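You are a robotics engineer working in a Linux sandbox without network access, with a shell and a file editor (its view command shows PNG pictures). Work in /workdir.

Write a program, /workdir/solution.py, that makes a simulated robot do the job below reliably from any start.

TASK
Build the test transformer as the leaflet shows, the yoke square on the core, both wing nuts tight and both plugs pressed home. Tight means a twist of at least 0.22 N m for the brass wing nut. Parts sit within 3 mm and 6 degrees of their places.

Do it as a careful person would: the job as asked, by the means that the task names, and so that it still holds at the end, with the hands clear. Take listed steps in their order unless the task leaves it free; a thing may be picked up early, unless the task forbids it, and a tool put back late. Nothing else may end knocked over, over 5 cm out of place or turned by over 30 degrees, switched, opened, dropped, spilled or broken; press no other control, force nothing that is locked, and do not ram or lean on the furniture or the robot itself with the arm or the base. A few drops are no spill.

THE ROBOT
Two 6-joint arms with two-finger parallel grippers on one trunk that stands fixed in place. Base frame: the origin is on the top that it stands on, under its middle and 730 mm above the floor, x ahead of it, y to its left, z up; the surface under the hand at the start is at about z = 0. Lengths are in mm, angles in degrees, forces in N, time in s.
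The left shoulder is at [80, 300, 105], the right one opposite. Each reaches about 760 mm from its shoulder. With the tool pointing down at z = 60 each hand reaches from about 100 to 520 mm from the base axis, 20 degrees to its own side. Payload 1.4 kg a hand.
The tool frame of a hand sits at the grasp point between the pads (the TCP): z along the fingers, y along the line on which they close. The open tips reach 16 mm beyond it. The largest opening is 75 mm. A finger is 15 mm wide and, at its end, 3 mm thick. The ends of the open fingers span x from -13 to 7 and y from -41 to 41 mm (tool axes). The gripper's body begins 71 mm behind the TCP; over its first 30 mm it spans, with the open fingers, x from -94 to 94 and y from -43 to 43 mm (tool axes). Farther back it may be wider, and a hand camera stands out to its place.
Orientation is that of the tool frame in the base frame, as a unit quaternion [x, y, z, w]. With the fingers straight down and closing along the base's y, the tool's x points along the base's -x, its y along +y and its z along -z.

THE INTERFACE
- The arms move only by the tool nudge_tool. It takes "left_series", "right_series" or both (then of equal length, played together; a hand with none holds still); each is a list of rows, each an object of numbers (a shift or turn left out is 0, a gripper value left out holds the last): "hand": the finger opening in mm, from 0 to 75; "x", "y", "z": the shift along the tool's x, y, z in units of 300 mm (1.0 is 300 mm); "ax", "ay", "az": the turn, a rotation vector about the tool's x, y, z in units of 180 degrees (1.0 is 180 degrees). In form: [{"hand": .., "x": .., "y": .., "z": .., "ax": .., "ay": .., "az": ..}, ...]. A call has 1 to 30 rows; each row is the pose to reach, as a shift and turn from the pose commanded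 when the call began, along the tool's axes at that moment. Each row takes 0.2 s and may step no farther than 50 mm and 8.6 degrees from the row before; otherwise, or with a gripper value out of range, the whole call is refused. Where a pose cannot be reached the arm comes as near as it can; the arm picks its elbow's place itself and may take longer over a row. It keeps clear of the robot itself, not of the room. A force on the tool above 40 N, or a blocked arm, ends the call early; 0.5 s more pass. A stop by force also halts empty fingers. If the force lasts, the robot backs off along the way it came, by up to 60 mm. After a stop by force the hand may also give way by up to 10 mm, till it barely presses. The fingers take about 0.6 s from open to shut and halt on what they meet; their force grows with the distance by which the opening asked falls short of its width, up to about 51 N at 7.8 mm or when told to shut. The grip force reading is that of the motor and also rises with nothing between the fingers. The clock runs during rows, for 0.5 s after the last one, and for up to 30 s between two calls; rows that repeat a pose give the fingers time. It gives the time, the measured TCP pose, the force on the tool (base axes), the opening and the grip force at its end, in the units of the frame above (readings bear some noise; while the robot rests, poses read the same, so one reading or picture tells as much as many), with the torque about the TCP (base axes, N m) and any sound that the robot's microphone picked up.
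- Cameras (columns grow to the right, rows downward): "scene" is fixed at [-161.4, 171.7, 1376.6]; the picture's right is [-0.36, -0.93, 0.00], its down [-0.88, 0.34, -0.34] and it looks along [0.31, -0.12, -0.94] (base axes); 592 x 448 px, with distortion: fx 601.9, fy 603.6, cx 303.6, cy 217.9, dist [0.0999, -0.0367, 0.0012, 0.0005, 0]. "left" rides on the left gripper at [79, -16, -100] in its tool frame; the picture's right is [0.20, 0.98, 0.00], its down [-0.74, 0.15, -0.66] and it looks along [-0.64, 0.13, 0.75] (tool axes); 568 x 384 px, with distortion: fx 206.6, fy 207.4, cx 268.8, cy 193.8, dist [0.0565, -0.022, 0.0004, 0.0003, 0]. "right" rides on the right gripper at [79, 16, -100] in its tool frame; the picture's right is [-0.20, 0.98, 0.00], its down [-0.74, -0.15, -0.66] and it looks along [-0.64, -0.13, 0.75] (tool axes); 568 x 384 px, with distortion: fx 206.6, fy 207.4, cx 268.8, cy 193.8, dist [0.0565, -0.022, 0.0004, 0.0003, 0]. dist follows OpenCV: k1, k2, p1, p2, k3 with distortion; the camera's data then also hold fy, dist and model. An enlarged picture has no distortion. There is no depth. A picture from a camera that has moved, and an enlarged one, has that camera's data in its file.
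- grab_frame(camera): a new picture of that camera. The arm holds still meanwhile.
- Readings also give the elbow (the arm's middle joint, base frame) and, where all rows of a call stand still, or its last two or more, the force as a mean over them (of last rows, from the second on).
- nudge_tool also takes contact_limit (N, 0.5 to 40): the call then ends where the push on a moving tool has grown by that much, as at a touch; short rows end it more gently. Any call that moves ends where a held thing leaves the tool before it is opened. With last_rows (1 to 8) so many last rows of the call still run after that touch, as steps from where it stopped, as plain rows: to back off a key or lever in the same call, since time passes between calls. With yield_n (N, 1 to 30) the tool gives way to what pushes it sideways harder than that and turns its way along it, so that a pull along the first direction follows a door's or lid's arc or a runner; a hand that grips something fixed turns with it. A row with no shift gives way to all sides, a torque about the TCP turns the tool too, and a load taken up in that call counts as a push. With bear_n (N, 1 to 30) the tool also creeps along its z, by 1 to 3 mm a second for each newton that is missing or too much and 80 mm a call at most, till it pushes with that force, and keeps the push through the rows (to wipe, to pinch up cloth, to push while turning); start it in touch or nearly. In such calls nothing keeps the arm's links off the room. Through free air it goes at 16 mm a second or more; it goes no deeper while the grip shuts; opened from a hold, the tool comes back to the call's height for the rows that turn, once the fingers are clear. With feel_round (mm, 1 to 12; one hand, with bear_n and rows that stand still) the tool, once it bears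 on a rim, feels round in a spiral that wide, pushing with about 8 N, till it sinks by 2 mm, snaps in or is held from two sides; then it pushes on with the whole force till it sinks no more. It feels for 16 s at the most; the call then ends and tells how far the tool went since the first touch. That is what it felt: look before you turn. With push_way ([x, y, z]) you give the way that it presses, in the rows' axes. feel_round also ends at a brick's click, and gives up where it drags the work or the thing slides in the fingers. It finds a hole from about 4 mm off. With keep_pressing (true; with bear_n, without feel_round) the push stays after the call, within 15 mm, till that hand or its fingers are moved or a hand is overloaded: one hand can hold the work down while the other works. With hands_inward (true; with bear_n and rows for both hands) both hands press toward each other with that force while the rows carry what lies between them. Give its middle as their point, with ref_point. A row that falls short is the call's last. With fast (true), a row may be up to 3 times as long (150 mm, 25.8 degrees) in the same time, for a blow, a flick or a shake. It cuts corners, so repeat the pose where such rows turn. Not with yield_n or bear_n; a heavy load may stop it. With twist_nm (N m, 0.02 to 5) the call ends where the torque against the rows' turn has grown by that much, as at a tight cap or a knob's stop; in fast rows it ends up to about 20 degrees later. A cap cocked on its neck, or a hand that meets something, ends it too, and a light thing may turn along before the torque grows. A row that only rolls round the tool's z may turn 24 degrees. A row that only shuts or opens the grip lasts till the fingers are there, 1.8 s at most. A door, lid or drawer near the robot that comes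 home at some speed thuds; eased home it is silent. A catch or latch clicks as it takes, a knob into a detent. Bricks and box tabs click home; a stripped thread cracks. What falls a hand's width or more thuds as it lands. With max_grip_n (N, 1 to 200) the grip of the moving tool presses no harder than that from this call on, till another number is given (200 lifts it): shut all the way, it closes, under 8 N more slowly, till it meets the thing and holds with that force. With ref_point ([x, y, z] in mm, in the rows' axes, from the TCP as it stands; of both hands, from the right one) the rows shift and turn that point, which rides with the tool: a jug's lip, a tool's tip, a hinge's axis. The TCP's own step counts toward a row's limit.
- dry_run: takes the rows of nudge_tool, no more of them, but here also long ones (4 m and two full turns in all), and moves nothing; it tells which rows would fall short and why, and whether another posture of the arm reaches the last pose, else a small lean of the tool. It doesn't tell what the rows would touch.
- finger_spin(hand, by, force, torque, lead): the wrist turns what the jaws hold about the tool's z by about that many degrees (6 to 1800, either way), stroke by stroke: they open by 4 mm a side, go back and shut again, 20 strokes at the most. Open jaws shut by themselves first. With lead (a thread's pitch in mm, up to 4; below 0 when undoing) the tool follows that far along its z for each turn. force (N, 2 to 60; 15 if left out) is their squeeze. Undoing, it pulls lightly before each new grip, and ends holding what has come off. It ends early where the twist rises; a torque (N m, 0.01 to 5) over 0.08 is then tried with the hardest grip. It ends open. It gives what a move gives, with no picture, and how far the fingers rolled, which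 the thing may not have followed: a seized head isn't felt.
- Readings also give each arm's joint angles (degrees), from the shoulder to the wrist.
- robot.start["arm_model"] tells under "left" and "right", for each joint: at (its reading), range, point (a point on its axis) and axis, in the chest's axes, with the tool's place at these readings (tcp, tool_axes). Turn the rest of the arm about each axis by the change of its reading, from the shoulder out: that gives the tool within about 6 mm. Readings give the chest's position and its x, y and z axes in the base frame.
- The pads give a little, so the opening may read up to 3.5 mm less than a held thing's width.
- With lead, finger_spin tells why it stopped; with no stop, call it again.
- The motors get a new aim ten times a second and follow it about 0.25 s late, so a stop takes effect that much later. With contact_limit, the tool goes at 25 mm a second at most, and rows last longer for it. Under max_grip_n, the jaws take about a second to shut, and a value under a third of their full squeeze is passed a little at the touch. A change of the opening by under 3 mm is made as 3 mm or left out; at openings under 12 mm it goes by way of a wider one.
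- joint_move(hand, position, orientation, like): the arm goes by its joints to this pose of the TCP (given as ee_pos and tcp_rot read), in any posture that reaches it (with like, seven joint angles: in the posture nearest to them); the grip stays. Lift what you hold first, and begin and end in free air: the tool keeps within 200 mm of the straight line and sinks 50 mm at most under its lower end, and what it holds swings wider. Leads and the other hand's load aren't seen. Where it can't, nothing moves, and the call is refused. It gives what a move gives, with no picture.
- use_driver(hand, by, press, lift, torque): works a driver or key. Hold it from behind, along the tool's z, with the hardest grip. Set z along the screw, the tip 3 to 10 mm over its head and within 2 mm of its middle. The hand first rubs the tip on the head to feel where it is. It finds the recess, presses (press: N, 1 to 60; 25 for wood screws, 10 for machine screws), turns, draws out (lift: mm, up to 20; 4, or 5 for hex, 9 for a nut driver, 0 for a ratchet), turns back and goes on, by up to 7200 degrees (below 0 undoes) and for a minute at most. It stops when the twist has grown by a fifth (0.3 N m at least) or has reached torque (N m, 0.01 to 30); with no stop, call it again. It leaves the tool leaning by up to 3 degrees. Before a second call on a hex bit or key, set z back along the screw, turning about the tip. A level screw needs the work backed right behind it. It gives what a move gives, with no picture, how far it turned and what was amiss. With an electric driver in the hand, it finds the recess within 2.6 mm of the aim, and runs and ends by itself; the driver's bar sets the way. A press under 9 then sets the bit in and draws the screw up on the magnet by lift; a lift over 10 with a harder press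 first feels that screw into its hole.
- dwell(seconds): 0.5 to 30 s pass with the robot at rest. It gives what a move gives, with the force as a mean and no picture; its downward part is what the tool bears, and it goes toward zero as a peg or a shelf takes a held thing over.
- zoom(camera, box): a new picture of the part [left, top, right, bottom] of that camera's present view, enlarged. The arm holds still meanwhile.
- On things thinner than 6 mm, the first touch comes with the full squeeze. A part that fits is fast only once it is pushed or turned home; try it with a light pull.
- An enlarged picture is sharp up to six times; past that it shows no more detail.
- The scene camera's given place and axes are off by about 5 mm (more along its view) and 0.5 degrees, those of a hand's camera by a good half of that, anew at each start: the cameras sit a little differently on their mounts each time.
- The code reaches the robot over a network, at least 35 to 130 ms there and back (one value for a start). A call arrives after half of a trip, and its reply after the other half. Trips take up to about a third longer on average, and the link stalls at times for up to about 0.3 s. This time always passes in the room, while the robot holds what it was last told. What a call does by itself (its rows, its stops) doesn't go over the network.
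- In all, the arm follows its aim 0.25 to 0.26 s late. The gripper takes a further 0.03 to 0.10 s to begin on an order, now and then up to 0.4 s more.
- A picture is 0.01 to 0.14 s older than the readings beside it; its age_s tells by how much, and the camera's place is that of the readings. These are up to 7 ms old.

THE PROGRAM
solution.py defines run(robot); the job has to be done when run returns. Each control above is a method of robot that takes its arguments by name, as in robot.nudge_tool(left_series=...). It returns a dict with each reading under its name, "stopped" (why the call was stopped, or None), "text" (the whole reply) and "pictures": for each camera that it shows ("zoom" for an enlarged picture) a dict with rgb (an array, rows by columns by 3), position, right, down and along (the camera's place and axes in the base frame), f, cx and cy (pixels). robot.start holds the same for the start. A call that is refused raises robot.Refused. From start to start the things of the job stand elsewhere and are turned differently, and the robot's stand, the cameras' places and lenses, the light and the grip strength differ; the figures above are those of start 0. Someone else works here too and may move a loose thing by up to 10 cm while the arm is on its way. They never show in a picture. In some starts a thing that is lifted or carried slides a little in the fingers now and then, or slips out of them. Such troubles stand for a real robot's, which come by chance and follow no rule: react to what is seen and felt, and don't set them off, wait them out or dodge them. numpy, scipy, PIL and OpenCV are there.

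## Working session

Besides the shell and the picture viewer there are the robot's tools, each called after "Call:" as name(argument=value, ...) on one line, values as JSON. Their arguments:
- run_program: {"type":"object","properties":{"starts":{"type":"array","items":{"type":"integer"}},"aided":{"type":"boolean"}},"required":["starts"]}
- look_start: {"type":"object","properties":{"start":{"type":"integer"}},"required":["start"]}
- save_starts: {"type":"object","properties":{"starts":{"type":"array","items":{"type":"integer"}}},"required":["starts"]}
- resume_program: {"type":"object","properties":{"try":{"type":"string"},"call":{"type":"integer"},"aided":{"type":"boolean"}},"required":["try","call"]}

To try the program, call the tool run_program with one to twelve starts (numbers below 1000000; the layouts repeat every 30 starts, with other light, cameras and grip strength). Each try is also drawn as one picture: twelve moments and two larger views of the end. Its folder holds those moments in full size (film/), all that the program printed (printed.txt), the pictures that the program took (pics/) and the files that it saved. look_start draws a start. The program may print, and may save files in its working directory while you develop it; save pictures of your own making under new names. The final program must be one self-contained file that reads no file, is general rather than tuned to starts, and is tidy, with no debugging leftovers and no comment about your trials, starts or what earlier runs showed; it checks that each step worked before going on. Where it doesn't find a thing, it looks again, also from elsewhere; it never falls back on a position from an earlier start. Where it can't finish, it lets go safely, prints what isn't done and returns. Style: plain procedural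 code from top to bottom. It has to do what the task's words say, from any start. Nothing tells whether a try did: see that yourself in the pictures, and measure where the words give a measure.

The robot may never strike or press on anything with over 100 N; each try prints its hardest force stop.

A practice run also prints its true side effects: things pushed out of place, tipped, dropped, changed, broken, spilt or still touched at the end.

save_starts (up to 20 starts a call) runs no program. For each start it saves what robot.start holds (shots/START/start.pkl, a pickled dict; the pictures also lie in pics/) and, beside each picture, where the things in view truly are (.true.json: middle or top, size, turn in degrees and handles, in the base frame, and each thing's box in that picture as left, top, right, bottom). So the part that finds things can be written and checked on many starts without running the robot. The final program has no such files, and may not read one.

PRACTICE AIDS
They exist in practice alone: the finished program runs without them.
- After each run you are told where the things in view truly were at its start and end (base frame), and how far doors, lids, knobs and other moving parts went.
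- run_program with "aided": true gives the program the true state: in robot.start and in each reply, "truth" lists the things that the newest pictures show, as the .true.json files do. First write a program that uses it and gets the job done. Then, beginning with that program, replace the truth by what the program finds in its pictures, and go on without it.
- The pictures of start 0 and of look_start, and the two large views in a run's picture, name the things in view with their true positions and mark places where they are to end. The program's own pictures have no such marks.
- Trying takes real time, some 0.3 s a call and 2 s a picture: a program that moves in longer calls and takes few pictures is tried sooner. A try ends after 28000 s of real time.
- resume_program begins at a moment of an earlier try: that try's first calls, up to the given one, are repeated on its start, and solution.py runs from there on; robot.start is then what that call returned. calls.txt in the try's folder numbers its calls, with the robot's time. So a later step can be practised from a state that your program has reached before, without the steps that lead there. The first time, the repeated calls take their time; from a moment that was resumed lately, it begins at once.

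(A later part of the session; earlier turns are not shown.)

```bash
cd /workdir; cat src/50_move.py src/60_look.py
```

```text
# ---------------------------------------------------------------- moving
# The joints are springs with friction. So each aim leads the angles that are wanted: by
# what friction holds back, by the sag under the load, and by the force to be exerted.

STIFFNESS = np.array([80, 80, 80, 10, 10, 10])  # N m per radian
FRICTION = np.array([0.15, 0.26, 0.25, 0.22, 0.2, 0.18])  # degrees
PARKED = {"left": np.array([35, -15, -5, 80, 0, 0.0]), "right": np.array([-35, -15, -5, 80, 0, 0.0])}
WEIGHTS = {"red coil": 3.0, "blue coil": 3.0, "yoke": 5.5, "bar": 0.8, "plate": 0.2}  # N


def note_readings(reply):
    """Keeps the readings of a reply, and counts the snaps that were heard."""
    S["time"] = reply["time"]
    S["snaps"] += "heard: snap" in reply["text"]
    for side in SIDES:
        pose = shift(*reply[side + "_ee_pos"])
        pose[:3, :3] = Rotation.from_quat(reply[side + "_tcp_rot"]).as_matrix()
        S[side].update(joints=solve(SHOULDER[side], pose), reading=pose, angles=reply[side + "_joint angles"],
                       width=reply[side + "_grip_width"], force=np.array(reply[side + "_ft_force"]),
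                       twist=reply[side + "_moment"][2])


def compliance(side, joints, point):
    """The matrix that takes a force (N) at a point, and a torque (N m), to the joints' give."""
    frames = true_chain(side, joints)
    axes = np.array([frame[:3, "xyz".index(axis)] for frame, (_, axis) in zip(frames, LINKS)])
    levers = (point - np.array([frame[:3, 3] for frame in frames[:6]])) / 1000
    return np.degrees(np.c_[np.cross(axes, levers), axes] / STIFFNESS[:, None])


def aim_for(side, joints, load=(0, 0, 0, 0, 0, 0), point=(0, 0, 14)):
    """The aim that keeps these angles while a point of the tool's frame exerts a force and a torque."""
    arm, tool = S[side], tool_at(side, joints)
    aim = joints + arm["droop"] + compliance(side, joints, apply(tool, point)) @ load
    if arm["holds"] in WEIGHTS:
        middle = apply(tool @ arm["grip"], S["parts"][arm["holds"]]["shape"]["corners"].mean(0))
        aim += compliance(side, joints, middle)[:, 2] * WEIGHTS[arm["holds"]]
    return aim


def settle(side):
    """Commands the pose that the arm has: rows count from the last command, and a stop leaves that unknown."""
    arm = S[side]
    aim = np.clip(aim_for(side, arm["joints"]), LOWEST, HIGHEST)
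    pose = chain(SHOULDER[side], aim)[6]
    with suppress(S["robot"].Refused):
        note_readings(S["robot"].joint_move(hand=side, position=pose[:3, 3].tolist(), like=list(arm["angles"]),
                                            orientation=Rotation.from_matrix(pose[:3, :3]).as_quat().tolist()))
        arm.update(aim=aim, adrift=False)
    note("SETTLE", side, not arm["adrift"], aim - arm["joints"])


def send(side, aims, opening=None, fast=False):
    """Plays joint aims as rows, with one opening or one for each. Tells why the robot stopped early, if it did."""
    arm, steps, aims = S[side], [], np.clip(aims, LOWEST - 1.5, HIGHEST + 1.5)
    for before, aim, hand in zip([arm["aim"], *aims], aims, np.broadcast_to(opening, len(aims))):
        count = 1 + int(strides(before, aim, 47, 25 if fast else 8.2))
        steps += [(step, hand) for step in np.linspace(before, aim, count + 1)[1:]]
    for first in range(0, len(steps), 30):
        back, rows = inv(chain(EYE, arm["aim"])[6]), []
        for aim, hand in steps[first:first + 30]:
            six = to_six(back @ chain(EYE, aim)[6]) / (300, 300, 300, 180, 180, 180)
            rows.append(dict(zip(("x", "y", "z", "ax", "ay", "az"), six.tolist())))
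            if hand is not None:
                rows[-1]["hand"] = arm["opening"] = float(hand)
        reply = S["robot"].nudge_tool(**{side + "_series": rows}, **({"fast": True} if fast else {}))
        note_readings(reply)
        arm["aim"] = aim
        if reply["stopped"] or "out of reach" in reply["text"]:
            note("STOPPED " + (reply["stopped"] or "out of reach"))
            for each in SIDES:
                S[each].update(aim=S[each]["joints"], adrift=True)
            return reply["stopped"] or "out of reach"
    return None


def play(side, path, opening=None, loads=None, point=(0, 0, 14), fast=False):
    """Leads the arm through these joint angles, with a load to exert at each if there is any."""
    arm, rubbing, aims = S[side], np.zeros(6), []
    if leeway(side, np.array(path)).min() < min(leeway(side, arm["joints"]), 0) - 0.5:
        return "out of reach"
    if arm["adrift"]:
        settle(side)
    for k, (before, joints) in enumerate(zip([arm["joints"], *path], path)):
        rubbing = np.clip(rubbing + (joints - before) / 0.08, -1, 1)
        aims.append(aim_for(side, joints, np.zeros(6) if loads is None else loads[k], point) + FRICTION * rubbing)
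    return send(side, aims, opening, fast)


def rows_along(way, millimetres=44.0, degrees=7.8):
    """Joint angles along a way, in steps no longer than that, which begin and end gently."""
    path, legs = [], list(zip(way, way[1:]))
    for k, (a, b) in enumerate(legs):
        length = strides(a, b, millimetres, degrees)
        head, tail = [0.5] * (k == 0), [0.5, 0.15] * (k == len(legs) - 1)
        steps = np.array(head + [1.0] * max(int(np.ceil(length - sum(head + tail))), not head + tail) + tail)
        path += [a + (b - a) * share for share in np.cumsum(steps) / steps.sum()]
    return path


def hinders(side, joints):
    """Whether an arm is near where the other one would be at these joint angles."""
    other = other_side(side)
    return gaps(moving_balls(other), tool_at(other, joints)[None], arm_obstacles(side), 70)[0] < 60


def travel(side, goal, opening=None):
    """Takes the arm round all that is known to the goal's joint angles. Tells whether it got there."""
    arm, other = S[side], other_side(side)
    if leeway(side, goal) < 0:
        return False
    if opening is not None and gap(moving_balls(side, opening), tool_at(side), things_around()[1:]) < 0:
        return travel(side, goal) and not open_to(side, opening)  # the fingers wait till they have room
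    if parked(other) and hinders(other, goal):
        travel(other, PARKED[other] * (2.7, 1, 1, 1, 1, 1))
    way = find_way(side, goal, opening, 12) or find_way(side, goal, opening, 6)
    if way is None or play(side, rows_along([arm["joints"], *way], 32.0 if arm["holds"] else 44.0) + [goal], opening):
        return False
    if np.abs(goal - arm["joints"]).max() > 1.6:
        note("ASTRAY", side, goal - arm["joints"])
        arm["adrift"] = True
        return not play(side, rows_along([arm["joints"], goal])) and np.abs(goal - arm["joints"]).max() < 4
    arm["droop"] = arm["droop"] + 0.1 * np.clip(goal - arm["joints"], -0.6, 0.6)
    return True


def parked(side):
    return np.abs(S[side]["joints"] - PARKED[side]).max() < 3


def park(side):
    return parked(side) or travel(side, PARKED[side])


def line(side, start, goal, step):
    """Joint angles that take the tool straight from one pose to another, and gently to rest."""
    distance, angle = apart(start, goal)
    count = int(max(distance / step, angle / 3.5)) + 1
    shares = [*(np.arange(1, count) / count), 1 - 0.25 / count, 1]
    return list(joints_for(side, np.array([between(start, goal, share) for share in shares])))


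def glide(side, goal, step=10.0, opening=None):
    return play(side, line(side, tool_at(side), goal, step), opening)


def downward(newtons):
    return np.array([0, 0, -newtons, 0, 0, 0.0])


def lean_on(side, tool, point, before, force):
    """Lets a point of the tool, which stays over this pose, press down with a force that was another before."""
    joints = joints_for(side, shift(0, 0, (tool_at(side) - tool)[2, 3]) @ tool)
    return play(side, [joints] * 3, loads=[downward((before + force) / 2), downward(force), downward(force)], point=point)


def open_to(side, opening, rows=3):
    return send(side, [S[side]["aim"]] * rows, opening)


# ---------------------------------------------------------------- taking pictures

def camera_pose(shot):
    pose = shift(*shot["position"])
    pose[:3, :3] = Rotation.from_matrix(np.array([shot["right"], shot["down"], shot["along"]]).T).as_matrix()
    return pose


def box_around(lens, points):
    """The part of a camera's view that shows these points of its frame."""
    size = np.array(lens["rgb"].shape[1::-1])
    flat = points[:, :2] / np.maximum(points[:, 2:], 10)
    flat *= 1 + lens["dist"][0] * np.minimum(norm(flat), 1)[:, None] ** 2 * 0.7
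    pixels = np.clip(flat * lens["f"] + (lens["cx"], lens["cy"]), 0, size)
    half = size / 2 * np.clip((np.ptp(pixels, axis=0) / size).max(), 1 / 6, 1)
    middle = np.clip((pixels.min(0) + pixels.max(0)) / 2, half, size - half)
    return np.round(np.r_[middle - half, middle + half]).astype(int).tolist()


def enlarge(side, points):
    """An enlarged picture of a hand's camera that shows these points of its frame."""
    shot = S["robot"].zoom(camera=side, box=box_around(S[side]["lens"], points))["pictures"]["zoom"]
    S[side]["joints"] = solve(SHOULDER[side], camera_pose(shot) @ inv(S[side]["read mount"]))
    other = tool_at(other_side(side))
    return dict(prepare(shot, S[side]["mat"]), side=side, joints=S[side]["joints"], width=S[side]["width"],
                other=other if norm((other - tool_at(side))[:3, 3]) < 450 else None)


def around(centre, radius):
    """Points round a place, for framing it."""
    return centre + radius * np.vstack([np.eye(3), -np.eye(3)])


def camera_of(picture):
    return camera_at(picture["side"], picture["joints"])


def screens_for(picture, without=()):
    """What may hide things in a hand camera's picture, in its frame."""
    side, back = picture["side"], inv(camera_of(picture))
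    screens = [(part["shape"], back @ part["pose"], 0.3) for name, part in S["parts"].items()
               if part["pose"] is not None and name not in without]
    hands = [(S[side], inv(S[side]["mount"]), picture["width"], 1.5)]
    if picture["other"] is not None:
        hands.append((S[other_side(side)], back @ picture["other"], S[other_side(side)]["width"], 3.0))
    for arm, tool, width, growth in hands:
        screens.append((hand_model(round(width)), tool, growth))
        if arm["holds"] and arm["holds"] not in without:
            screens.append((S["parts"][arm["holds"]]["shape"], tool @ arm["grip"], 0.7))
    return screens


def viewpoints(side, target, distances, way=(0, 0, -1)):
    """Joint angles from which the camera has the target clear of the fingers, best first.

    Best is to look along the given way from the first distance, with little travel.
    """
    arm = S[side]
    heading = bearing(target - SHOULDER[side][:3, 3])
    turns = np.array([pointing(heading + h, t) for h in range(-120, 121, 20) for t in range(-30, 61, 6)])
    poses, costs = [], []
    for rank, distance in enumerate(distances):
        for above in (16, 23, 30):
            sight = turn("x", above)[:3, 2] * distance
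            tools = turns.copy()
            tools[:, :3, 3] = target - turns[:, :3, :3] @ apply(arm["mount"], sight)
            slant = np.degrees(np.arccos(np.clip(turns[:, :3, :3] @ arm["mount"][:3, :3] @ unit(sight) @ way, -1, 1)))
            poses.append(tools)
            costs.append(np.maximum(slant, 12) + 8 * rank)
    joints = joints_for(side, np.vstack(poses))
    costs = np.concatenate(costs) + 0.15 * np.abs(joints - arm["joints"]).max(1)
    balls, things = moving_balls(side), obstacles(side)
    usable = np.flatnonzero(leeway(side, joints) > 1)
    for k in usable[np.argsort(costs[usable])]:
        tool = tool_at(side, joints[k])
        if apply(tool, balls[:, :3])[:, 2].min() > S["headroom"] and arm_gap(side, joints[k], balls, things) > 18:
            yield joints[k]


def go_and_see(side, target, distances, way=(0, 0, -1)):
    """Brings the camera to where it sees the target well."""
    for _, joints in zip(range(4), viewpoints(side, np.asarray(target, float), distances, way)):
        if travel(side, joints):
            return True
    return False
```

```bash
cd /workdir; cat src/70_grips.py
```

```text
# ---------------------------------------------------------------- choosing a grip

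ALONG_X, ALONG_Y, ALONG_Z = turn("z", 90), EYE, turn("x", 90)
HUB = 11  # the height of a nut's hub
COIL_SITES = ([(shift(x, 0, z) @ ALONG_Y, 56, (x != 0) * 8 + (z < 9) * 8) for x in (0, -16, 16) for z in (48.75, 1.25)]
              + [(shift(x, y, 25) @ ALONG_Z, 50, 8) for x, y in ((0, 20), (0, -20), (18, 0), (0, 0))])
# Where the pads may meet a part: (a frame whose y is the line on which they close, the width there, a cost).
SITES = {"spacer": [(way @ shift(x, 0, 6), 48, abs(x) / 4) for way in (ALONG_X, ALONG_Y) for x in (0, -12, 12)],
         "red coil": COIL_SITES, "blue coil": COIL_SITES,
         "plate": [(shift(0, y, 4.5) @ ALONG_X, 48, abs(y) / 4) for y in (0, -20, 20)],
         "yoke": [(shift(0, 0, 17) @ ALONG_X, 26, 0)],
         "bar": [(shift(0, 0, 6) @ ALONG_X, 22, 0)],
         "nut": [(shift(0, 0, 14), 34, 0)],
         "lying nut": [(shift(x, 0, 5.5) @ ALONG_Z, HUB, 0) for x in (-4.6, 4.6)],
         "bridging plug": [(shift(0, 0, 15), 32, 0), (shift(0, 0, 17) @ ALONG_X, 13, 3)],
         "lamp plug": [(shift(0, 0, 10), 32, 0), (shift(0, 0, 11) @ ALONG_X, 13, 3)]}
# The points of a pad (x, z) that may come to lie on a site; the farther from its edges, the better.
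PAD = [(-2, 0), (-1, 4), (0, 7)] + [(x, z) for z in (9, 10, 11, 12, 13) for x in (-3, 0, 3)]
ROOMY, NARROW = 13, 6  # by how much the fingers open beyond a part's width


@lru_cache(maxsize=None)
def grips(kind):
    """All grips on a kind of part: the tool's poses in its frame, the widths and the costs."""
    rows = [(site @ turn("y", angle) @ turn("z", flip) @ shift(-x, 0, -z), width, cost + (z / 6.5) ** 2 + abs(x) / 6)
            for site, width, cost in SITES[kind] for angle in range(0, 360, 5) for flip in (0, 180)
            for x, z in ([(0.5, 13.3)] if kind == "lying nut" else PAD)]
    tools, widths, costs = (np.array(column) for column in zip(*rows))
    return tools, widths, costs + 15 * tools[:, 1, 2] ** 2 * (kind == "lying nut")  # aslant, a finger wedges between the wings


def lying_nut(name, pose):
    return S["parts"][name]["kind"] == "nut" and pose[2, 2] < 0.7


def strain(side, tools, rises):
    """What it costs an arm to have the tool at these poses and above them; infinite where it can't."""
    spare = np.min([leeway(side, joints_for(side, shift(0, 0, rise) @ tools)) for rise in rises], axis=0)
    tilt = np.degrees(np.arccos(np.clip(-tools[..., 2, 2], -1, 1)))
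    return np.where((spare > 2.5) & (tilt < 80), 0.5 * np.maximum(9 - spare, 0) + (tilt / 35) ** 2, np.inf)


def crowding(side, tools, openings, things, rises, slack=0.0):
    """What it costs to have the arm this near to things, here and on its way up; infinite where it touches.

    With slack, it may at a high cost use up so many mm of what its model has to spare.
    """
    links = np.min([link_gaps(side, np.nan_to_num(joints_for(side, shift(0, 0, rise) @ tools)), things)
                    for rise in {rises[0], rises[-1]}], axis=0)
    costs = np.where(links > 8 - 2 * slack, np.maximum(18 - links, 0) / 2 + 5 * np.maximum(8 - links, 0), np.inf)
    for opening in np.unique(openings):
        own, balls = openings == opening, hand_balls(side, min(opening, 75))
        least = np.min([gaps(balls, shift(0, 0, rise) @ tools[own], things[1:], 6) for rise in rises], axis=0)
        free = (least > 0.2 - slack) & (gaps(balls, tools[own], things[:1], 1) > -0.3)
        costs[own] += np.where(free, 5 * (1 - least / 6) ** 2 + 20 * np.maximum(0.2 - least, 0), np.inf)
    return costs


def above_mat(tools, widths):
    tips = np.array([(x, s, z) for x, z in ((6, 16), (-5, 16), (-75, -45), (97, -107)) for s in (-1, 1)], float)
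    heights = tools[..., 2, [0, 2]] @ tips[:, [0, 2]].T + tools[..., 2, 3:]
    return heights.min(-1) - np.abs(tools[..., 2, 1]) * (widths / 2 + 5) > MAT - 0.3


def cheapest(costs, more):
    """The index with the least cost once a further cost is added, which is only worked out where it matters."""
    order = np.argsort(costs)[:np.isfinite(costs).sum()]
    best, least = None, np.inf
    for first in range(0, min(len(order), 6000), 150):
        some = order[first:first + 150]
        if costs[some[0]] >= least:
            break
        totals = costs[some] + more(some)
        if totals.min() < least:
            best, least = some[totals.argmin()], totals.min()
    return best, least


def choose_grip(side, name, start, goals, entry, goal_costs=0.0):
    """The best grip for taking a part from a pose to one of the goals: (cost, side, tool in the part, width, goal)."""
    goals = shift(0, 0, 20) @ start[None] if goals is None else goals
    part = S["parts"][name]
    tools, widths, costs = grips("lying nut" if lying_nut(name, start) else part["kind"])
    itself = (part["shape"], inv(start))
    for bad_side, bad, penalty in part["bad grips"]:
        costs = costs + penalty * (bad_side == side) * ((tools[:, :3, :3] * bad[:3, :3]).sum((1, 2)) > 2.85)
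    clear = above_mat(start @ tools, widths) | (not over_mat(start))
    costs = costs + np.where(clear, strain(side, start @ tools, (0, 60)), np.inf)
    tools, widths, costs = (column[np.isfinite(costs)] for column in (tools, widths, costs))
    ends = goals[:, None] @ tools
    costs = np.where(above_mat(ends, widths), costs + strain(side, ends, (0, entry + 25)), np.inf)
    overlook = ends[..., 2, :3] @ (S[side]["mount"][:3, 3] - (0, 0, 10))
    costs += np.where(overlook > 12, np.maximum(75 - overlook, 0) / 6 + 8 * (overlook < 45), np.inf)
    if part["kind"] in SMALL and entry < 10:  # from straight above, a part hides the stud or the sockets
        costs += 0.8 * np.maximum(overlook - 116, 0)
    costs += np.reshape(goal_costs, (-1, 1))
    things = things_around(name)

    def more(some):
        goal, grip = np.unravel_index(some, costs.shape)
        taking = crowding(side, start @ tools[grip], widths[grip] + NARROW, things, (0, 12, 30, 60))
        taking += np.minimum(crowding(side, start @ tools[grip], widths[grip] + 30, things, (60, 80, 105)), 20)
        taking += crowding(side, start @ tools[grip], widths[grip] + 14, things[:1] + [itself], (0, 12))
        if over_stand(start):
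            taking += crowding(side, start @ tools[grip] @ shift(0, 0, 1), widths[grip], things, (0,), 1.0)
        leaving = crowding(side, ends[goal, grip], widths[grip] + NARROW, things, np.arange(0, entry + 20, 14), 1.5)
        if lying_nut(name, start):
            leaving += crowding(side, ends[goal, grip] @ shift(0, 0, -16), widths[grip] + ROOMY, things, (0, 25))
        return taking + np.maximum(leaving, crowding(side, ends[goal, grip], widths[grip], things, (0,), 1.0))

    best, cost = cheapest(costs.ravel(), more)
    if best is None:
        return np.inf, side, None, None, None
    goal, grip = np.unravel_index(best, costs.shape)
    far_side = (start[1, 3] + goals[goal][1, 3] - 2 * stand_pose()[1, 3]) * (-1 if side == "left" else 1)
    return cost + 4 * (far_side > 0), side, tools[grip], widths[grip], goals[goal]


def free_spots(name, near):
    """Places on the mat with room to put a part down and take it anew: in turn handy for one arm and for both."""
    part, things = S["parts"][name], things_around(name)[1:]
    places = np.array([board_pose() @ shift(x, y, 25) for x in range(-115, 111, 25) for y in range(-385, 386, 35)])
    half = min(np.ptp(part["shape"]["corners"], axis=0).max() / 2, 45)
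    room = gaps(np.zeros((1, 4)), places, things, 170) - half
    spans = np.array([norm(places[:, :2, 3] - SHOULDER[side][:2, 3]) for side in SIDES])
    costs = np.maximum(70 - room, 0) + 0.08 * norm(places[:, :2, 3] - near[:2])
    spots, usable = [], (room > 15) & ((inv(board_pose()) @ places)[:, 0, 3] > half - 134)
    for stretch in (0.2 * np.abs(spans.min(0) - 290), 0.4 * spans.max(0)) * 2:
        if usable.any():
            spots.append(places[np.where(usable, costs + stretch, np.inf).argmin(), :2, 3])
            usable &= norm(places[:, :2, 3] - spots[-1]) > 55
    return spots


def stops_at(name, spot):
    """The poses in which a part may be left at this place, clear of other things."""
    part = S["parts"][name]
    ways = [rest for rest, _ in rests(part["kind"]) if rest[2, 3] < MAT + 0.1 or part["kind"] not in ("plate", "bar")]
    stops = np.array([shift(*spot) @ turn("z", angle) @ shift(*-apply(rest, part["shape"]["corners"].mean(0))[:2]) @ rest
                      for rest in (ways[:1] if "plug" in name else ways) for angle in range(0, 360, 30)])
    return stops[gaps(held_balls(part["shape"], EYE), stops, things_around(name)[1:]) > 8]


def leaning_at(spot, lean):
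    """The poses in which a nut touches the mat at this place with its wings leaning by that much."""
    return np.array([shift(*spot, 2) @ turn("z", angle) @ resting(SHAPES["nut"], turn("y", way * lean))
                     for angle in ROUND for way in (1, -1)])


def stages_at(name, spot, goals, entry):
    """The poses in which a part may be left here on its way to the goals, and what going on from them costs.

    A lying nut is left on the rim of its hub, from where it tips upright.
    """
    if lying_nut(name, S["parts"][name]["pose"]):
        return leaning_at(spot, 30), np.zeros(2 * len(ROUND))
    stops = stops_at(name, spot)
    onward = np.array([min(choose_grip(side, name, stop, goals, entry)[0] for side in SIDES) for stop in stops])
    good = stops[np.isfinite(onward)]
    nearness = [min((apart(stop, other)[1] for other in good), default=np.inf) for stop in stops]
    return stops, np.minimum(onward, 60 + np.array(nearness) / 3)


def plan(name, goals, entry):
    """The next move that brings a part toward one of its goals, or None, and whether it ends there.

    Where no grip suits both ends, the part is first put down elsewhere, turned or stood up.
    """
    start = S["parts"][name]["pose"]
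    direct = min((choose_grip(side, name, start, goals, entry) for side in SIDES), key=lambda move: move[0])
    best, least = (direct[1:], True), direct[0]
    takers = [side for side in SIDES if least > 22 and np.isfinite(choose_grip(side, name, start, None, 0)[0])]
    for rank, spot in enumerate(free_spots(name, start[:3, 3]) if takers else []):
        if least < 25 + 10 * rank:
            break
        stops, onward = stages_at(name, spot, goals, entry)
        for side in takers if np.isfinite(onward).any() else []:
            move = choose_grip(side, name, start, stops, 35, onward)
            if move[0] < least:
                best, least = (move[1:], False), move[0]
    return best if np.isfinite(least) else (None, False)


def plan_push(side, name):
    """A push with shut fingers that gives a cramped part more room: the tool's pose at its start, and its shift."""
    part = S["parts"][name]
    things, points = things_around(name), held_balls(part["shape"], EYE)
    middle = apply(part["pose"], part["shape"]["corners"].mean(0))
    outline = apply(part["pose"], points[:, :3]) - middle
    height = max(middle[2] + outline[:, 2].min(), MAT) + 5
    funnel = np.array([(0, 0, z, radius) for z, radius in ((30, 0), (60, 25), (100, 60))], float)
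    slants = [(tilt, 0) for tilt in (-15, 0, 12, 24, 36)] + [(10, lean) for lean in (-35, -20, 20, 35)]
    turns = np.array([pointing(heading, *slant) for heading in range(0, 360, 15) for slant in slants])
    pushes = []
    for angle in range(0, 360, 15):
        way = turn("z", angle)[:3, 0]
        behind = -(outline @ way)[np.abs(outline @ turn("z", angle)[:3, 1]) < 12].min()
        for length in (30, 50, 70):
            passed = gaps(points, np.array([shift(*way * d) @ part["pose"] for d in np.linspace(0, length, 8)]), things[1:])
            end = middle + way * length
            room = min(passed[-1], 20) + 0.4 * gaps(funnel, shift(*end[:2])[None], things[1:], 40)[0] - 0.05 * length
            inside = np.minimum(end[:2] - board_area()[0], board_area()[1] - (60, 0) - end[:2]).min()
            if passed.min() > min(passed[0], 3) - 1.5:
                pushes.append((room + 0.4 * min(inside - 45, 0), way, behind, length))
    for _, way, behind, length in sorted(pushes, key=lambda push: -push[0])[:25]:
        tools = np.vstack([shift(*(middle - way * (behind + d))[:2], height) @ turns @ shift(0, 0, -14) for d in (8, 15)])
        costs = strain(side, tools, (0, 50))
        tools, costs, shut = tools[np.isfinite(costs)], costs[np.isfinite(costs)], np.zeros(np.isfinite(costs).sum(), int)
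        costs += crowding(side, tools, shut, things + [(part["shape"], inv(part["pose"]))], (0, 15, 30, 50))
        for along in np.linspace(0, length + 18, 4)[1:]:
            tools, shut, costs = (column[np.isfinite(costs)] for column in (tools, shut, costs))
            later = shift(*way * along) @ tools
            costs += strain(side, later, (0,)) + crowding(side, later, shut, things, (0,))
        if np.isfinite(costs).any():
            return tools[costs.argmin()], way * (length + 18)
    return None, None
```

```bash
cd /workdir; cat src/75_handle.py
```

```text
# ---------------------------------------------------------------- taking and leaving parts

def tips_height(tool):
    return apply(tool, [(6, 0, 16), (-5, 0, 16)])[:, 2].min()


def room_to_open(side, name, tool, width):
    """How wide the fingers may open round a part without touching its neighbours."""
    things = things_around(name)[1:]
    for opening in range(min(width + ROOMY, 75), width + NARROW, -2):
        balls = hand_balls(side, opening)
        if min(gap(balls, shift(0, 0, rise) @ tool, things) for rise in (0, 12, 30)) > (opening - width) / 2 - 2:
            return opening
    return width + NARROW


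def above(side, tool, height):
    """The pose that much over this one, or as far over it as the arm reaches."""
    least = np.clip(leeway(side, joints_for(side, tool)) - 0.3, -4, 0.5)  # a joint may stay as near its limit as it is
    heights = [h for h in np.arange(height, 0, -4.0) if leeway(side, joints_for(side, shift(0, 0, h) @ tool)) > least]
    return shift(0, 0, max(heights, default=0)) @ tool


def rise(side, height):
    return glide(side, above(side, tool_at(side), height), 14)


def arrive(side, goal, step, within):
    """Glides to a pose, and makes up for a miss of more than that. Tells whether nothing was in the way."""
    stopped = glide(side, goal, step)
    miss = (tool_at(side) - goal)[:3, 3]
    if not stopped and within < norm(miss) < 7:
        note("makes up for", miss)
        stopped = glide(side, shift(*-0.7 * miss) @ goal, step)
    return not stopped and norm((tool_at(side) - goal)[:3, 3]) < within + 3.5


def holding(side):
    """Whether the fingers are as far apart as the held part is wide."""
    arm = S[side]
    return bool(arm["holds"]) and -5 < arm["width"] - arm["held width"] < 3


def held_pose(side):
    return tool_at(side) @ S[side]["grip"]


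def lift_off(side):
    """Raises the held part from the mat, or off the legs of the core."""
    pose = held_pose(side)
    return rise(side, max(45, 130 - pose[2, 3]) if over_stand(pose) else 45)


def let_go(side, pose, height):
    """Takes the load off the arm, leaves the part at this pose, and raises the hand.

    A nut that was held by its hub may stay wedged on a finger, and then counts as held again.
    If it is left with its wings down, these are pressed on the mat, which strips it off.
    """
    arm = S[side]
    name, arm["holds"] = arm["holds"], None
    by_hub, tipping = arm["held width"] == HUB, abs(tool_at(side)[2, 1]) > 0.7
    play(side, [arm["joints"]])
    open_to(side, HUB + ROOMY if by_hub and tipping else room_to_open(side, name, tool_at(side), arm["held width"]), 2)
    S["parts"][name].update(pose=pose, last=pose)
    if by_hub and pose[2, 2] < -0.7:
        tool = tool_at(side)
        for before, force in ((0, 10), (10, 20), (20, 0)):
            if lean_on(side, tool, (0, 0, 14), before, force):
                break
    if tipping:
        glide(side, tool_at(side) @ shift(0, 0, -16), 5)
    if not rise(side, height) and by_hub and not open_to(side, 0) and arm["width"] > HUB - 5:
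        note("WEDGED", arm["width"])
        arm["holds"], S["parts"][name]["pose"] = name, None


def blame(side, name, grip, penalty):
    """Makes a grip that has failed dearer from now on."""
    S["parts"][name]["bad grips"].append((side, grip, penalty))
    return False


def pick(side, name, grip, width):
    """Takes a part up with this grip, after a look from above and one from near. Tells whether it is held."""
    arm, part = S[side], S["parts"][name]
    planned, opening = part["pose"], room_to_open(side, name, part["pose"] @ grip, width)
    top = apply(planned, part["shape"]["corners"])[:, 2].max() - tips_height(planned @ grip)
    part["last"] = planned
    park(other_side(side))
    if not travel(side, joints_for(side, shift(0, 0, min(60, top + 45)) @ planned @ grip), opening):
        return blame(side, name, grip, 20)
    for unsure, height in ((5.0, top + 5), (2.0, 0)):
        if see_part(side, name, unsure) or (not height and part["kind"] in SMALL):
            part["pose"] = nearest_alike(part["kind"], part["pose"], planned)
        else:
            part["pose"] = None
            part["refuted"].append(planned[:3, 3])
        if part["pose"] is None or max(apart(planned @ grip, part["pose"] @ grip)) > 14:
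            print("   elsewhere", part["pose"] is None or apart(planned @ grip, part["pose"] @ grip))
            if not height:
                rise(side, 40)
            return False
        if not arrive(side, shift(0, 0, height) @ part["pose"] @ grip, 10 if height else 6, 4.0 if height else 1.5):
            rise(side, 40)
            return blame(side, name, grip, 20)
    print("   at part", to_six(inv(part["pose"] @ grip) @ tool_at(side)), (tool_at(side) - part["pose"] @ grip)[2, 3].round(1))
    arm.update({"holds": name, "held width": width, "taken at": grip, "source": part["pose"]})
    note_grip(side, inv(tool_at(side)) @ part["pose"], 0.0)
    open_to(side, 0, 4)
    print("   closed", name, arm["width"], "of", width)
    if not holding(side):
        let_go(side, part["pose"], 50)
        if arm["holds"] or not see_part(side, name, 8.0):
            part["pose"] = None
        return blame(side, name, grip, 5)
    part["pose"] = None
    lift_off(side)
    return holding(side) and (see_held(side) or width == HUB) or blame(side, name, grip, 5)


def nearest_alike(kind, pose, other):
    """Of the poses in which a part looks the same as in this one, that which is nearest to the other."""
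    alike = [pose @ turn("z", angle) for angle in range(0, 360, PERIODS.get(kind, 180))]
    return min(alike, key=lambda pose: apart(pose, other)[1])


def carry_to(side, pose):
    """Carries the held part to this pose in free air."""
    return travel(side, joints_for(side, pose @ inv(S[side]["grip"]))) and holding(side)


def bear_down(side, pose, forces):
    """Lowers the held part to this pose, pressing with one force after the other. Gives how far it stays above."""
    arm = S[side]
    tool, point = pose @ inv(arm["grip"]), arm["grip"][:3, 3]
    path = line(side, tool_at(side), tool, 9)
    for force in forces:
        force += WEIGHTS.get(arm["holds"], 0)
        if play(side, path + [path[-1]], loads=[downward(0)] * len(path) + [downward(force)], point=point):
            break
        print("   borne", force, miss_of(held_pose(side), pose))
        if (held_pose(side) - pose)[2, 3] < 0.8:
            break
        path = path[-1:]
    return (held_pose(side) - pose)[2, 3]


def placing_costs(side, poses, entry):
    """What it costs to bring the held part to these poses as it now sits in the hand; infinite where it can't."""
    arm = S[side]
    tools, things = poses @ inv(arm["grip"]), things_around(arm["holds"])
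    least = np.min([gaps(hand_balls(side, arm["held width"]), shift(0, 0, rise) @ tools, things, 6)
                    for rise in np.arange(0, entry + 1, 14)], axis=0)
    spare = np.min([leeway(side, joints_for(side, shift(0, 0, rise) @ tools)) for rise in (0, entry + 12)], axis=0)
    return np.where((least > -1.5) & (spare > 0.5), 6 - least + np.maximum(6 - spare, 0), np.inf)


def put_down(side, pose):
    """Sets the held part on the mat. Tells whether it did."""
    if not carry_to(side, above(side, pose @ inv(S[side]["grip"]), 55) @ S[side]["grip"]):
        return False
    see_held(side)
    if not np.isfinite(placing_costs(side, pose[None], 10)[0]):
        return False
    bear_down(side, shift(0, 0, -3) @ pose, [1.0])
    if holding(side):
        let_go(side, level(pose, MAT) if pose[2, 2] > 0.7 and "nut" in S[side]["holds"] else pose, 60)
    return not S[side]["holds"]


def rough_stops(side, spot):
    """Poses in which the held part is down at the mat at this place, whichever way up that is."""
    points = moving_balls(side)[:, :3]
    tools = [pointing(heading, tilt) for heading in range(0, 360, 30) for tilt in (10, 30)]
    return [shift(*spot, MAT - apply(tool, points)[:, 2].min()) @ tool @ S[side]["grip"] for tool in tools]


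def free_hand(side):
    """Empties a hand after a step has gone wrong: puts down what it holds, or notes where that fell."""
    arm = S[side]
    name = arm["holds"]
    for attempt in range(4):
        if holding(side):
            if over_stand(held_pose(side)) or held_pose(side)[2, 3] < 45:
                lift_off(side)
            park(other_side(side))
            see_held(side, 3.0)
            spots = free_spots(name, arm["source"][:3, 3])
            neat = [arm["source"]] * (not over_stand(arm["source"])) + [stop for spot in spots for stop in stops_at(name, spot)]
            wedged = arm["held width"] == HUB and attempt > 0
            neat = [stop for spot in spots for stop in leaning_at(spot, 145)] if wedged else neat
            stops = np.reshape(neat + [stop for spot in spots for stop in rough_stops(side, spot)], (-1, 4, 4))
            costs = placing_costs(side, stops, 25) + np.linspace(0, 12, len(stops))
            costs[:len(neat)] += -20 if attempt < 2 or wedged else 20
            if np.isfinite(costs).any() and put_down(side, stops[costs.argmin()]):
                S["parts"][name]["pose"] = at_rest(KINDS[name], S["parts"][name]["pose"])
    if arm["holds"] and not holding(side):
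        fell, arm["holds"] = held_pose(side), None
        note("FELL " + name, fell[:3, 3])
        print(f"The {name} has slipped out of the hand.")
        S["parts"][name].update(pose=None, last=fell)
        open_to(side, arm["held width"] + NARROW)
        rise(side, 40)


def see_fallen(side, name, pose):
    """Looks for a part on the stand, straight under the pose at which it left the hand."""
    shape, fits = S["parts"][name]["shape"], []
    if "nut" in name and see_nut(side, name, shift(0, 0, 162 - pose[2, 3]) @ pose, 8.0) is not None:
        return
    picture = frame_part(side, shape, shift(0, 0, -30) @ pose, 45)
    back, screens = inv(camera_of(picture)), screens_for(picture)
    depths, doubt = depth_map(picture, screens), planar_doubt(shape, pose, 4, 4, 5, 7, 7, 7)
    for height in np.arange(pose[2, 3], 25, -11.0):
        fits.append(match(shape, back @ shift(0, 0, height - pose[2, 3]) @ pose, picture, screens, doubt, 0.7, depths))
    fit = max(fits, key=lambda fit: fit["worth"] * min(1, fit["seen"] + 0.4), default=None)
    note("fallen " + name, fit)
    if fit and fit["worth"] > 0.62:
        S["parts"][name]["pose"] = camera_of(picture) @ fit["pose"]


def find(name):
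    """Looks for a part round where it last was, and then all over the board. Tells whether it was found."""
    part = S["parts"][name]
    if (last := part["last"]) is not None:
        side, (x, y, _) = near_side(last), apply(inv(board_pose()), last[:3, 3])
        for eye in (side, other_side(side)) if over_stand(last) else ():
            if part["pose"] is None and park(other_side(eye)) and watch(eye, name, last):
                see_fallen(eye, name, last)
        for place in ((x, y), (x - 60, y + 40), (x + 60, y - 40)):
            if part["pose"] is None and park(other_side(side)):
                pictures = survey(side, [np.clip(place, (-90, -400), (110, 400))])
                if not search(name, pictures, False) and over_stand(last):
                    search(name, pictures, False, floor=FOOT)
    for aside in (0, 45):
        if part["pose"] is None:
            look_round(False, aside)
    return part["pose"] is not None


def push(name):
    """Looks at an awkward part and pushes it into the open. Tells whether that gave anything to go on with."""
    part = S["parts"][name]
    side, before = near_side(part["pose"]), part["pose"]
    park(other_side(side))
    if go_and_see(side, before[:3, 3], (170, 210, 250)) and not see_part(side, name, 5.0):
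        part["refuted"].append(before[:3, 3])
        part["pose"] = before if sum(norm(before[:3, 3] - place) < 15 for place in part["refuted"]) > 2 else None
    if part["pose"] is None or max(apart(nearest_alike(part["kind"], part["pose"], before), before)) > 12:
        return True
    tool, way = plan_push(side, name)
    if tool is None or not travel(side, joints_for(side, shift(0, 0, 50) @ tool), 0):
        return False
    note("PUSH " + name, way)
    if not glide(side, tool):
        glide(side, shift(*way) @ tool, 6)
        glide(side, shift(*way - 4 * unit(way)) @ tool)
    part.update(pose=None, last=shift(*way - 18 * unit(way)) @ before)
    rise(side, 60)
    open_to(side, 60)
    return True


def make_room(name):
    """Helps a part that can't be gripped: pushes it, or else moves a loose neighbour. Tells whether it could."""
    if push(name):
        return True
    place = S["parts"][name]["pose"][:3, 3]
    near = sorted((norm(part["pose"][:3, 3] - place), other) for other, part in S["parts"].items()
                  if other != name and other in LOOSE and part["seat"] is None and part["pose"] is not None)
    for other in [other for distance, other in near if distance < 130]:
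        start = S["parts"][other]["pose"]
        for spot in free_spots(other, start[:3, 3]):
            cost, side, grip, width, stop = min((choose_grip(side, other, start, stops_at(other, spot), 35) for side in SIDES),
                                                key=lambda move: move[0])
            if np.isfinite(cost):
                if pick(side, other, grip, width):
                    put_down(side, stop)
                free_hand(side)
                return True
        if push(other):
            return True
    return False


# ---------------------------------------------------------------- guiding a part onto its seat

def see_pair(eye, name, pose, doubt, base):
    """Sees a part near this pose and the base that it goes on in one picture. Gives both poses, or None."""
    shape, below = S["parts"][name]["shape"], S["parts"][base]
    margin = 14 if S["parts"][name]["kind"] in SMALL else 30
    picture = frame_part(eye, shape, shift(0, 0, -margin / 2) @ pose, margin)
    camera, screens = camera_of(picture), screens_for(picture, [name, base])
    back = inv(camera)
    upper = match(shape, back @ pose, picture, screens + [(below["shape"], back @ below["pose"], -0.7)], doubt, 0.7)
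    note("pair " + name, upper)
    if upper["met"] < 0.55 or upper["worth"] < 0.35:
        return None
    doubt = 2 * sight_doubt(eye, picture["joints"], below["pose"]) + (base != "stand") * spread(0.6, 0.6, 0.4, 0.4, 0.4, 1.5)
    lower = match(below["shape"], back @ below["pose"], picture, screens + [(shape, upper["pose"], 0.7)], doubt, 0.55)
    note("pair " + base, lower)
    if lower["met"] < (0.38 if "nut" in name else 0.5) or lower["count"] < 18:  # the bar has play on the studs
        return None
    return camera @ upper["pose"], camera @ lower["pose"]


def compare(side, eye, base, seat):
    """The pose of the held part's seat as the holding arm reckons it, or None if that doesn't show."""
    arm = S[side]
    doubt = grip_doubt(side, 1.0) + (eye != side) * spread(2, 2, 2, 0.7, 0.7, 0.7)
    pair = see_pair(eye, arm["holds"], held_pose(side), doubt, base) if holding(side) else None
    if pair is None and holding(side) and see_held(side, 3.0):
        pair = see_pair(eye, arm["holds"], held_pose(side), doubt, base)
    if pair is None:
        return None
    note_grip(side, inv(tool_at(side)) @ pair[0])
    return held_pose(side) @ inv(pair[0]) @ pair[1] @ seat


def thread_on(side, eye, base, seat, entry):
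    """Dabs with the held part till it has dipped below the entry, the height at which it could catch.

    Each miss is seen and made up for in the next dab. Gives the seat's pose once the part is in line.
    """
    arm, offset, random = S[side], np.zeros(6), np.random.default_rng(int(S["time"]))
    corners, first = S["parts"][arm["holds"]]["shape"]["corners"] * (0.5, 0.8, 0), arm["grip"]
    depth, plug = np.interp(entry, (0, 7, 20), (3, 8, 10)), "plug" in arm["holds"]
    dip = 2.7 if plug else 3.5

    def height_over(place):
        heights = (apply(held_pose(side), corners) - apply(place, corners))[:, 2]
        return heights.max() if entry else heights.min()

    for attempt in range(16):
        arm["grip"] = between(first, arm["grip"], 0.6) if plug else arm["grip"]
        place = compare(side, eye, base, seat)
        if place is None:
            return None
        sight, height = unit((held_pose(side) - camera_at(eye))[:3, 3]), height_over(place)
        if attempt and abs(height - entry) < dip:  # it is known to rest at the entry, which tells how far off it is
            place = shift(*sight / sight[2] * (height - entry)) @ place
        elif attempt and height < entry and eye != side:  # so does its being in line
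            along = (held_pose(side) - place)[:2, 3] @ sight[:2] / (sight[:2] @ sight[:2])
            place = shift(*sight * np.clip(along, -5, 5)) @ place
        miss = miss_of(held_pose(side), place)
        print("   dab", attempt, "miss", miss, "height %.1f" % height, "entry", entry)
        if attempt and not entry and abs(height) < dip and norm(miss[:2]) < 1.2:
            return place
        if attempt and entry and max(height, height_over(place)) < entry - dip and norm(miss[:2]) < 2.5:
            return place
        if plug and attempt > 3 and norm(miss[:2]) < 0.6:
            return place
        if attempt:
            offset = np.clip(offset - (0.6 if attempt < 4 else 0.4) * miss * (1, 1, 0, 1, 1, 1), -3, 3)
        stray = np.r_[random.normal(0, min(0.08 * attempt, 0.9) if entry else 0, 2), 0, 0, 0, 0]
        tool = moved(place, offset + stray) @ inv(arm["grip"])
        lifted = shift(0, 0, max(entry + 5 - miss[2], 0)) @ tool_at(side)
        over, down = shift(0, 0, entry + 4) @ tool, shift(0, 0, entry - depth) @ tool
        path = line(side, tool_at(side), lifted, 9)[-1:] + line(side, lifted, over, 6) + line(side, over, down, 4)
        if play(side, path + path[-1:] * plug, loads=[downward(0)] * len(path) + [downward(1.5)], point=arm["grip"][:3, 3]):
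            return None
    return None


def watch(eye, name, pose):
    """Brings a hand's camera to where it sees a part on the stand from the front and from its own side."""
    near = S["parts"][name]["kind"] in SMALL
    way = unit(np.array([5, -4 if eye == "left" else 4, -5]))
    return go_and_see(eye, pose[:3, 3], (190, 230, 270) if near else (270, 300, 240), way)


def set_on(side, base, seat, entry):
    """Brings the held part onto its seat and leaves it there. Tells whether it did."""
    name, goal = S[side]["holds"], S["parts"][base]["pose"] @ seat
    if not (carry_to(side, shift(0, 0, entry + 12) @ goal) and see_held(side)):
        return False
    snap("over " + name)
    eyes, S["snaps"] = [other_side(side), side] if name in LONG else [side, other_side(side)], 0
    for eye in (eyes[0], eyes[0], eyes[1]):
        if not holding(side) or not np.isfinite(placing_costs(side, goal[None], entry)[0]):
            return False
        if eye != side and not watch(eye, name, shift(0, 0, entry / 2) @ goal):
            continue
        see_stand(eye, (0, 0.6 * (goal - stand_pose())[1, 3], 100), 125)
        place = thread_on(side, eye, base, seat, entry)
        if place is None:
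            continue
        if push_in(side, eye, base, seat, place) if "plug" in name else not entry or bear_down(side, place, (1.5, 4, 8)) < 2:
            if holding(side):
                let_go(side, held_pose(side) if "plug" in name else goal, max(entry + 20, 40))
                return True
    return False


def seen_on(eye, name, base, seat):
    """The pose of a part in the frame of its base, as a hand's camera sees both from where it is; or None."""
    part = S["parts"][name]
    doubt = 2 * sight_doubt(eye, S[eye]["joints"], part["pose"]) + spread(1, 1, 2.5, 1, 1, 1.5)
    pair = see_pair(eye, name, part["pose"], doubt, base)
    if pair is None:
        return None
    seen = inv(pair[1]) @ pair[0]
    sight, height = (seen - inv(pair[1]) @ camera_at(eye))[:3, 3], (seen - seat)[2, 3]
    if name in LONG and abs(height) < 3.5:  # it lies on what is under it, which tells how far off it is
        return shift(*-sight / sight[2] * height) @ seen
    return seen


def inspect(eye, name, base, seat):
    """Looks at a part on its base, if need be from elsewhere too. Gives its pose in the base's frame, or None."""
    part = S["parts"][name]
    seen = seen_on(eye, name, base, seat)
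    for side in (eye, other_side(eye)):
        if seen is None and park(other_side(side)) and watch(side, name, part["pose"]):
            seen = seen_on(side, name, base, seat)
    part["pose"] = None if seen is None else S["parts"][base]["pose"] @ seen
    return seen


def sits(name, seen, seat):
    """Whether a part that was seen at this pose is on its seat."""
    miss = miss_of(nearest_alike(S["parts"][name]["kind"], seen, seat), seat)
    print("   sits?", name, miss)
    aside = {"yoke": 1.8, "bar": 5.0}.get(name, 4.0)  # but for the yoke, the legs or the studs hold it in line
    return norm(miss[:2]) < aside and abs(miss[2]) < 3.0 and norm(miss[3:]) < 4.0
```

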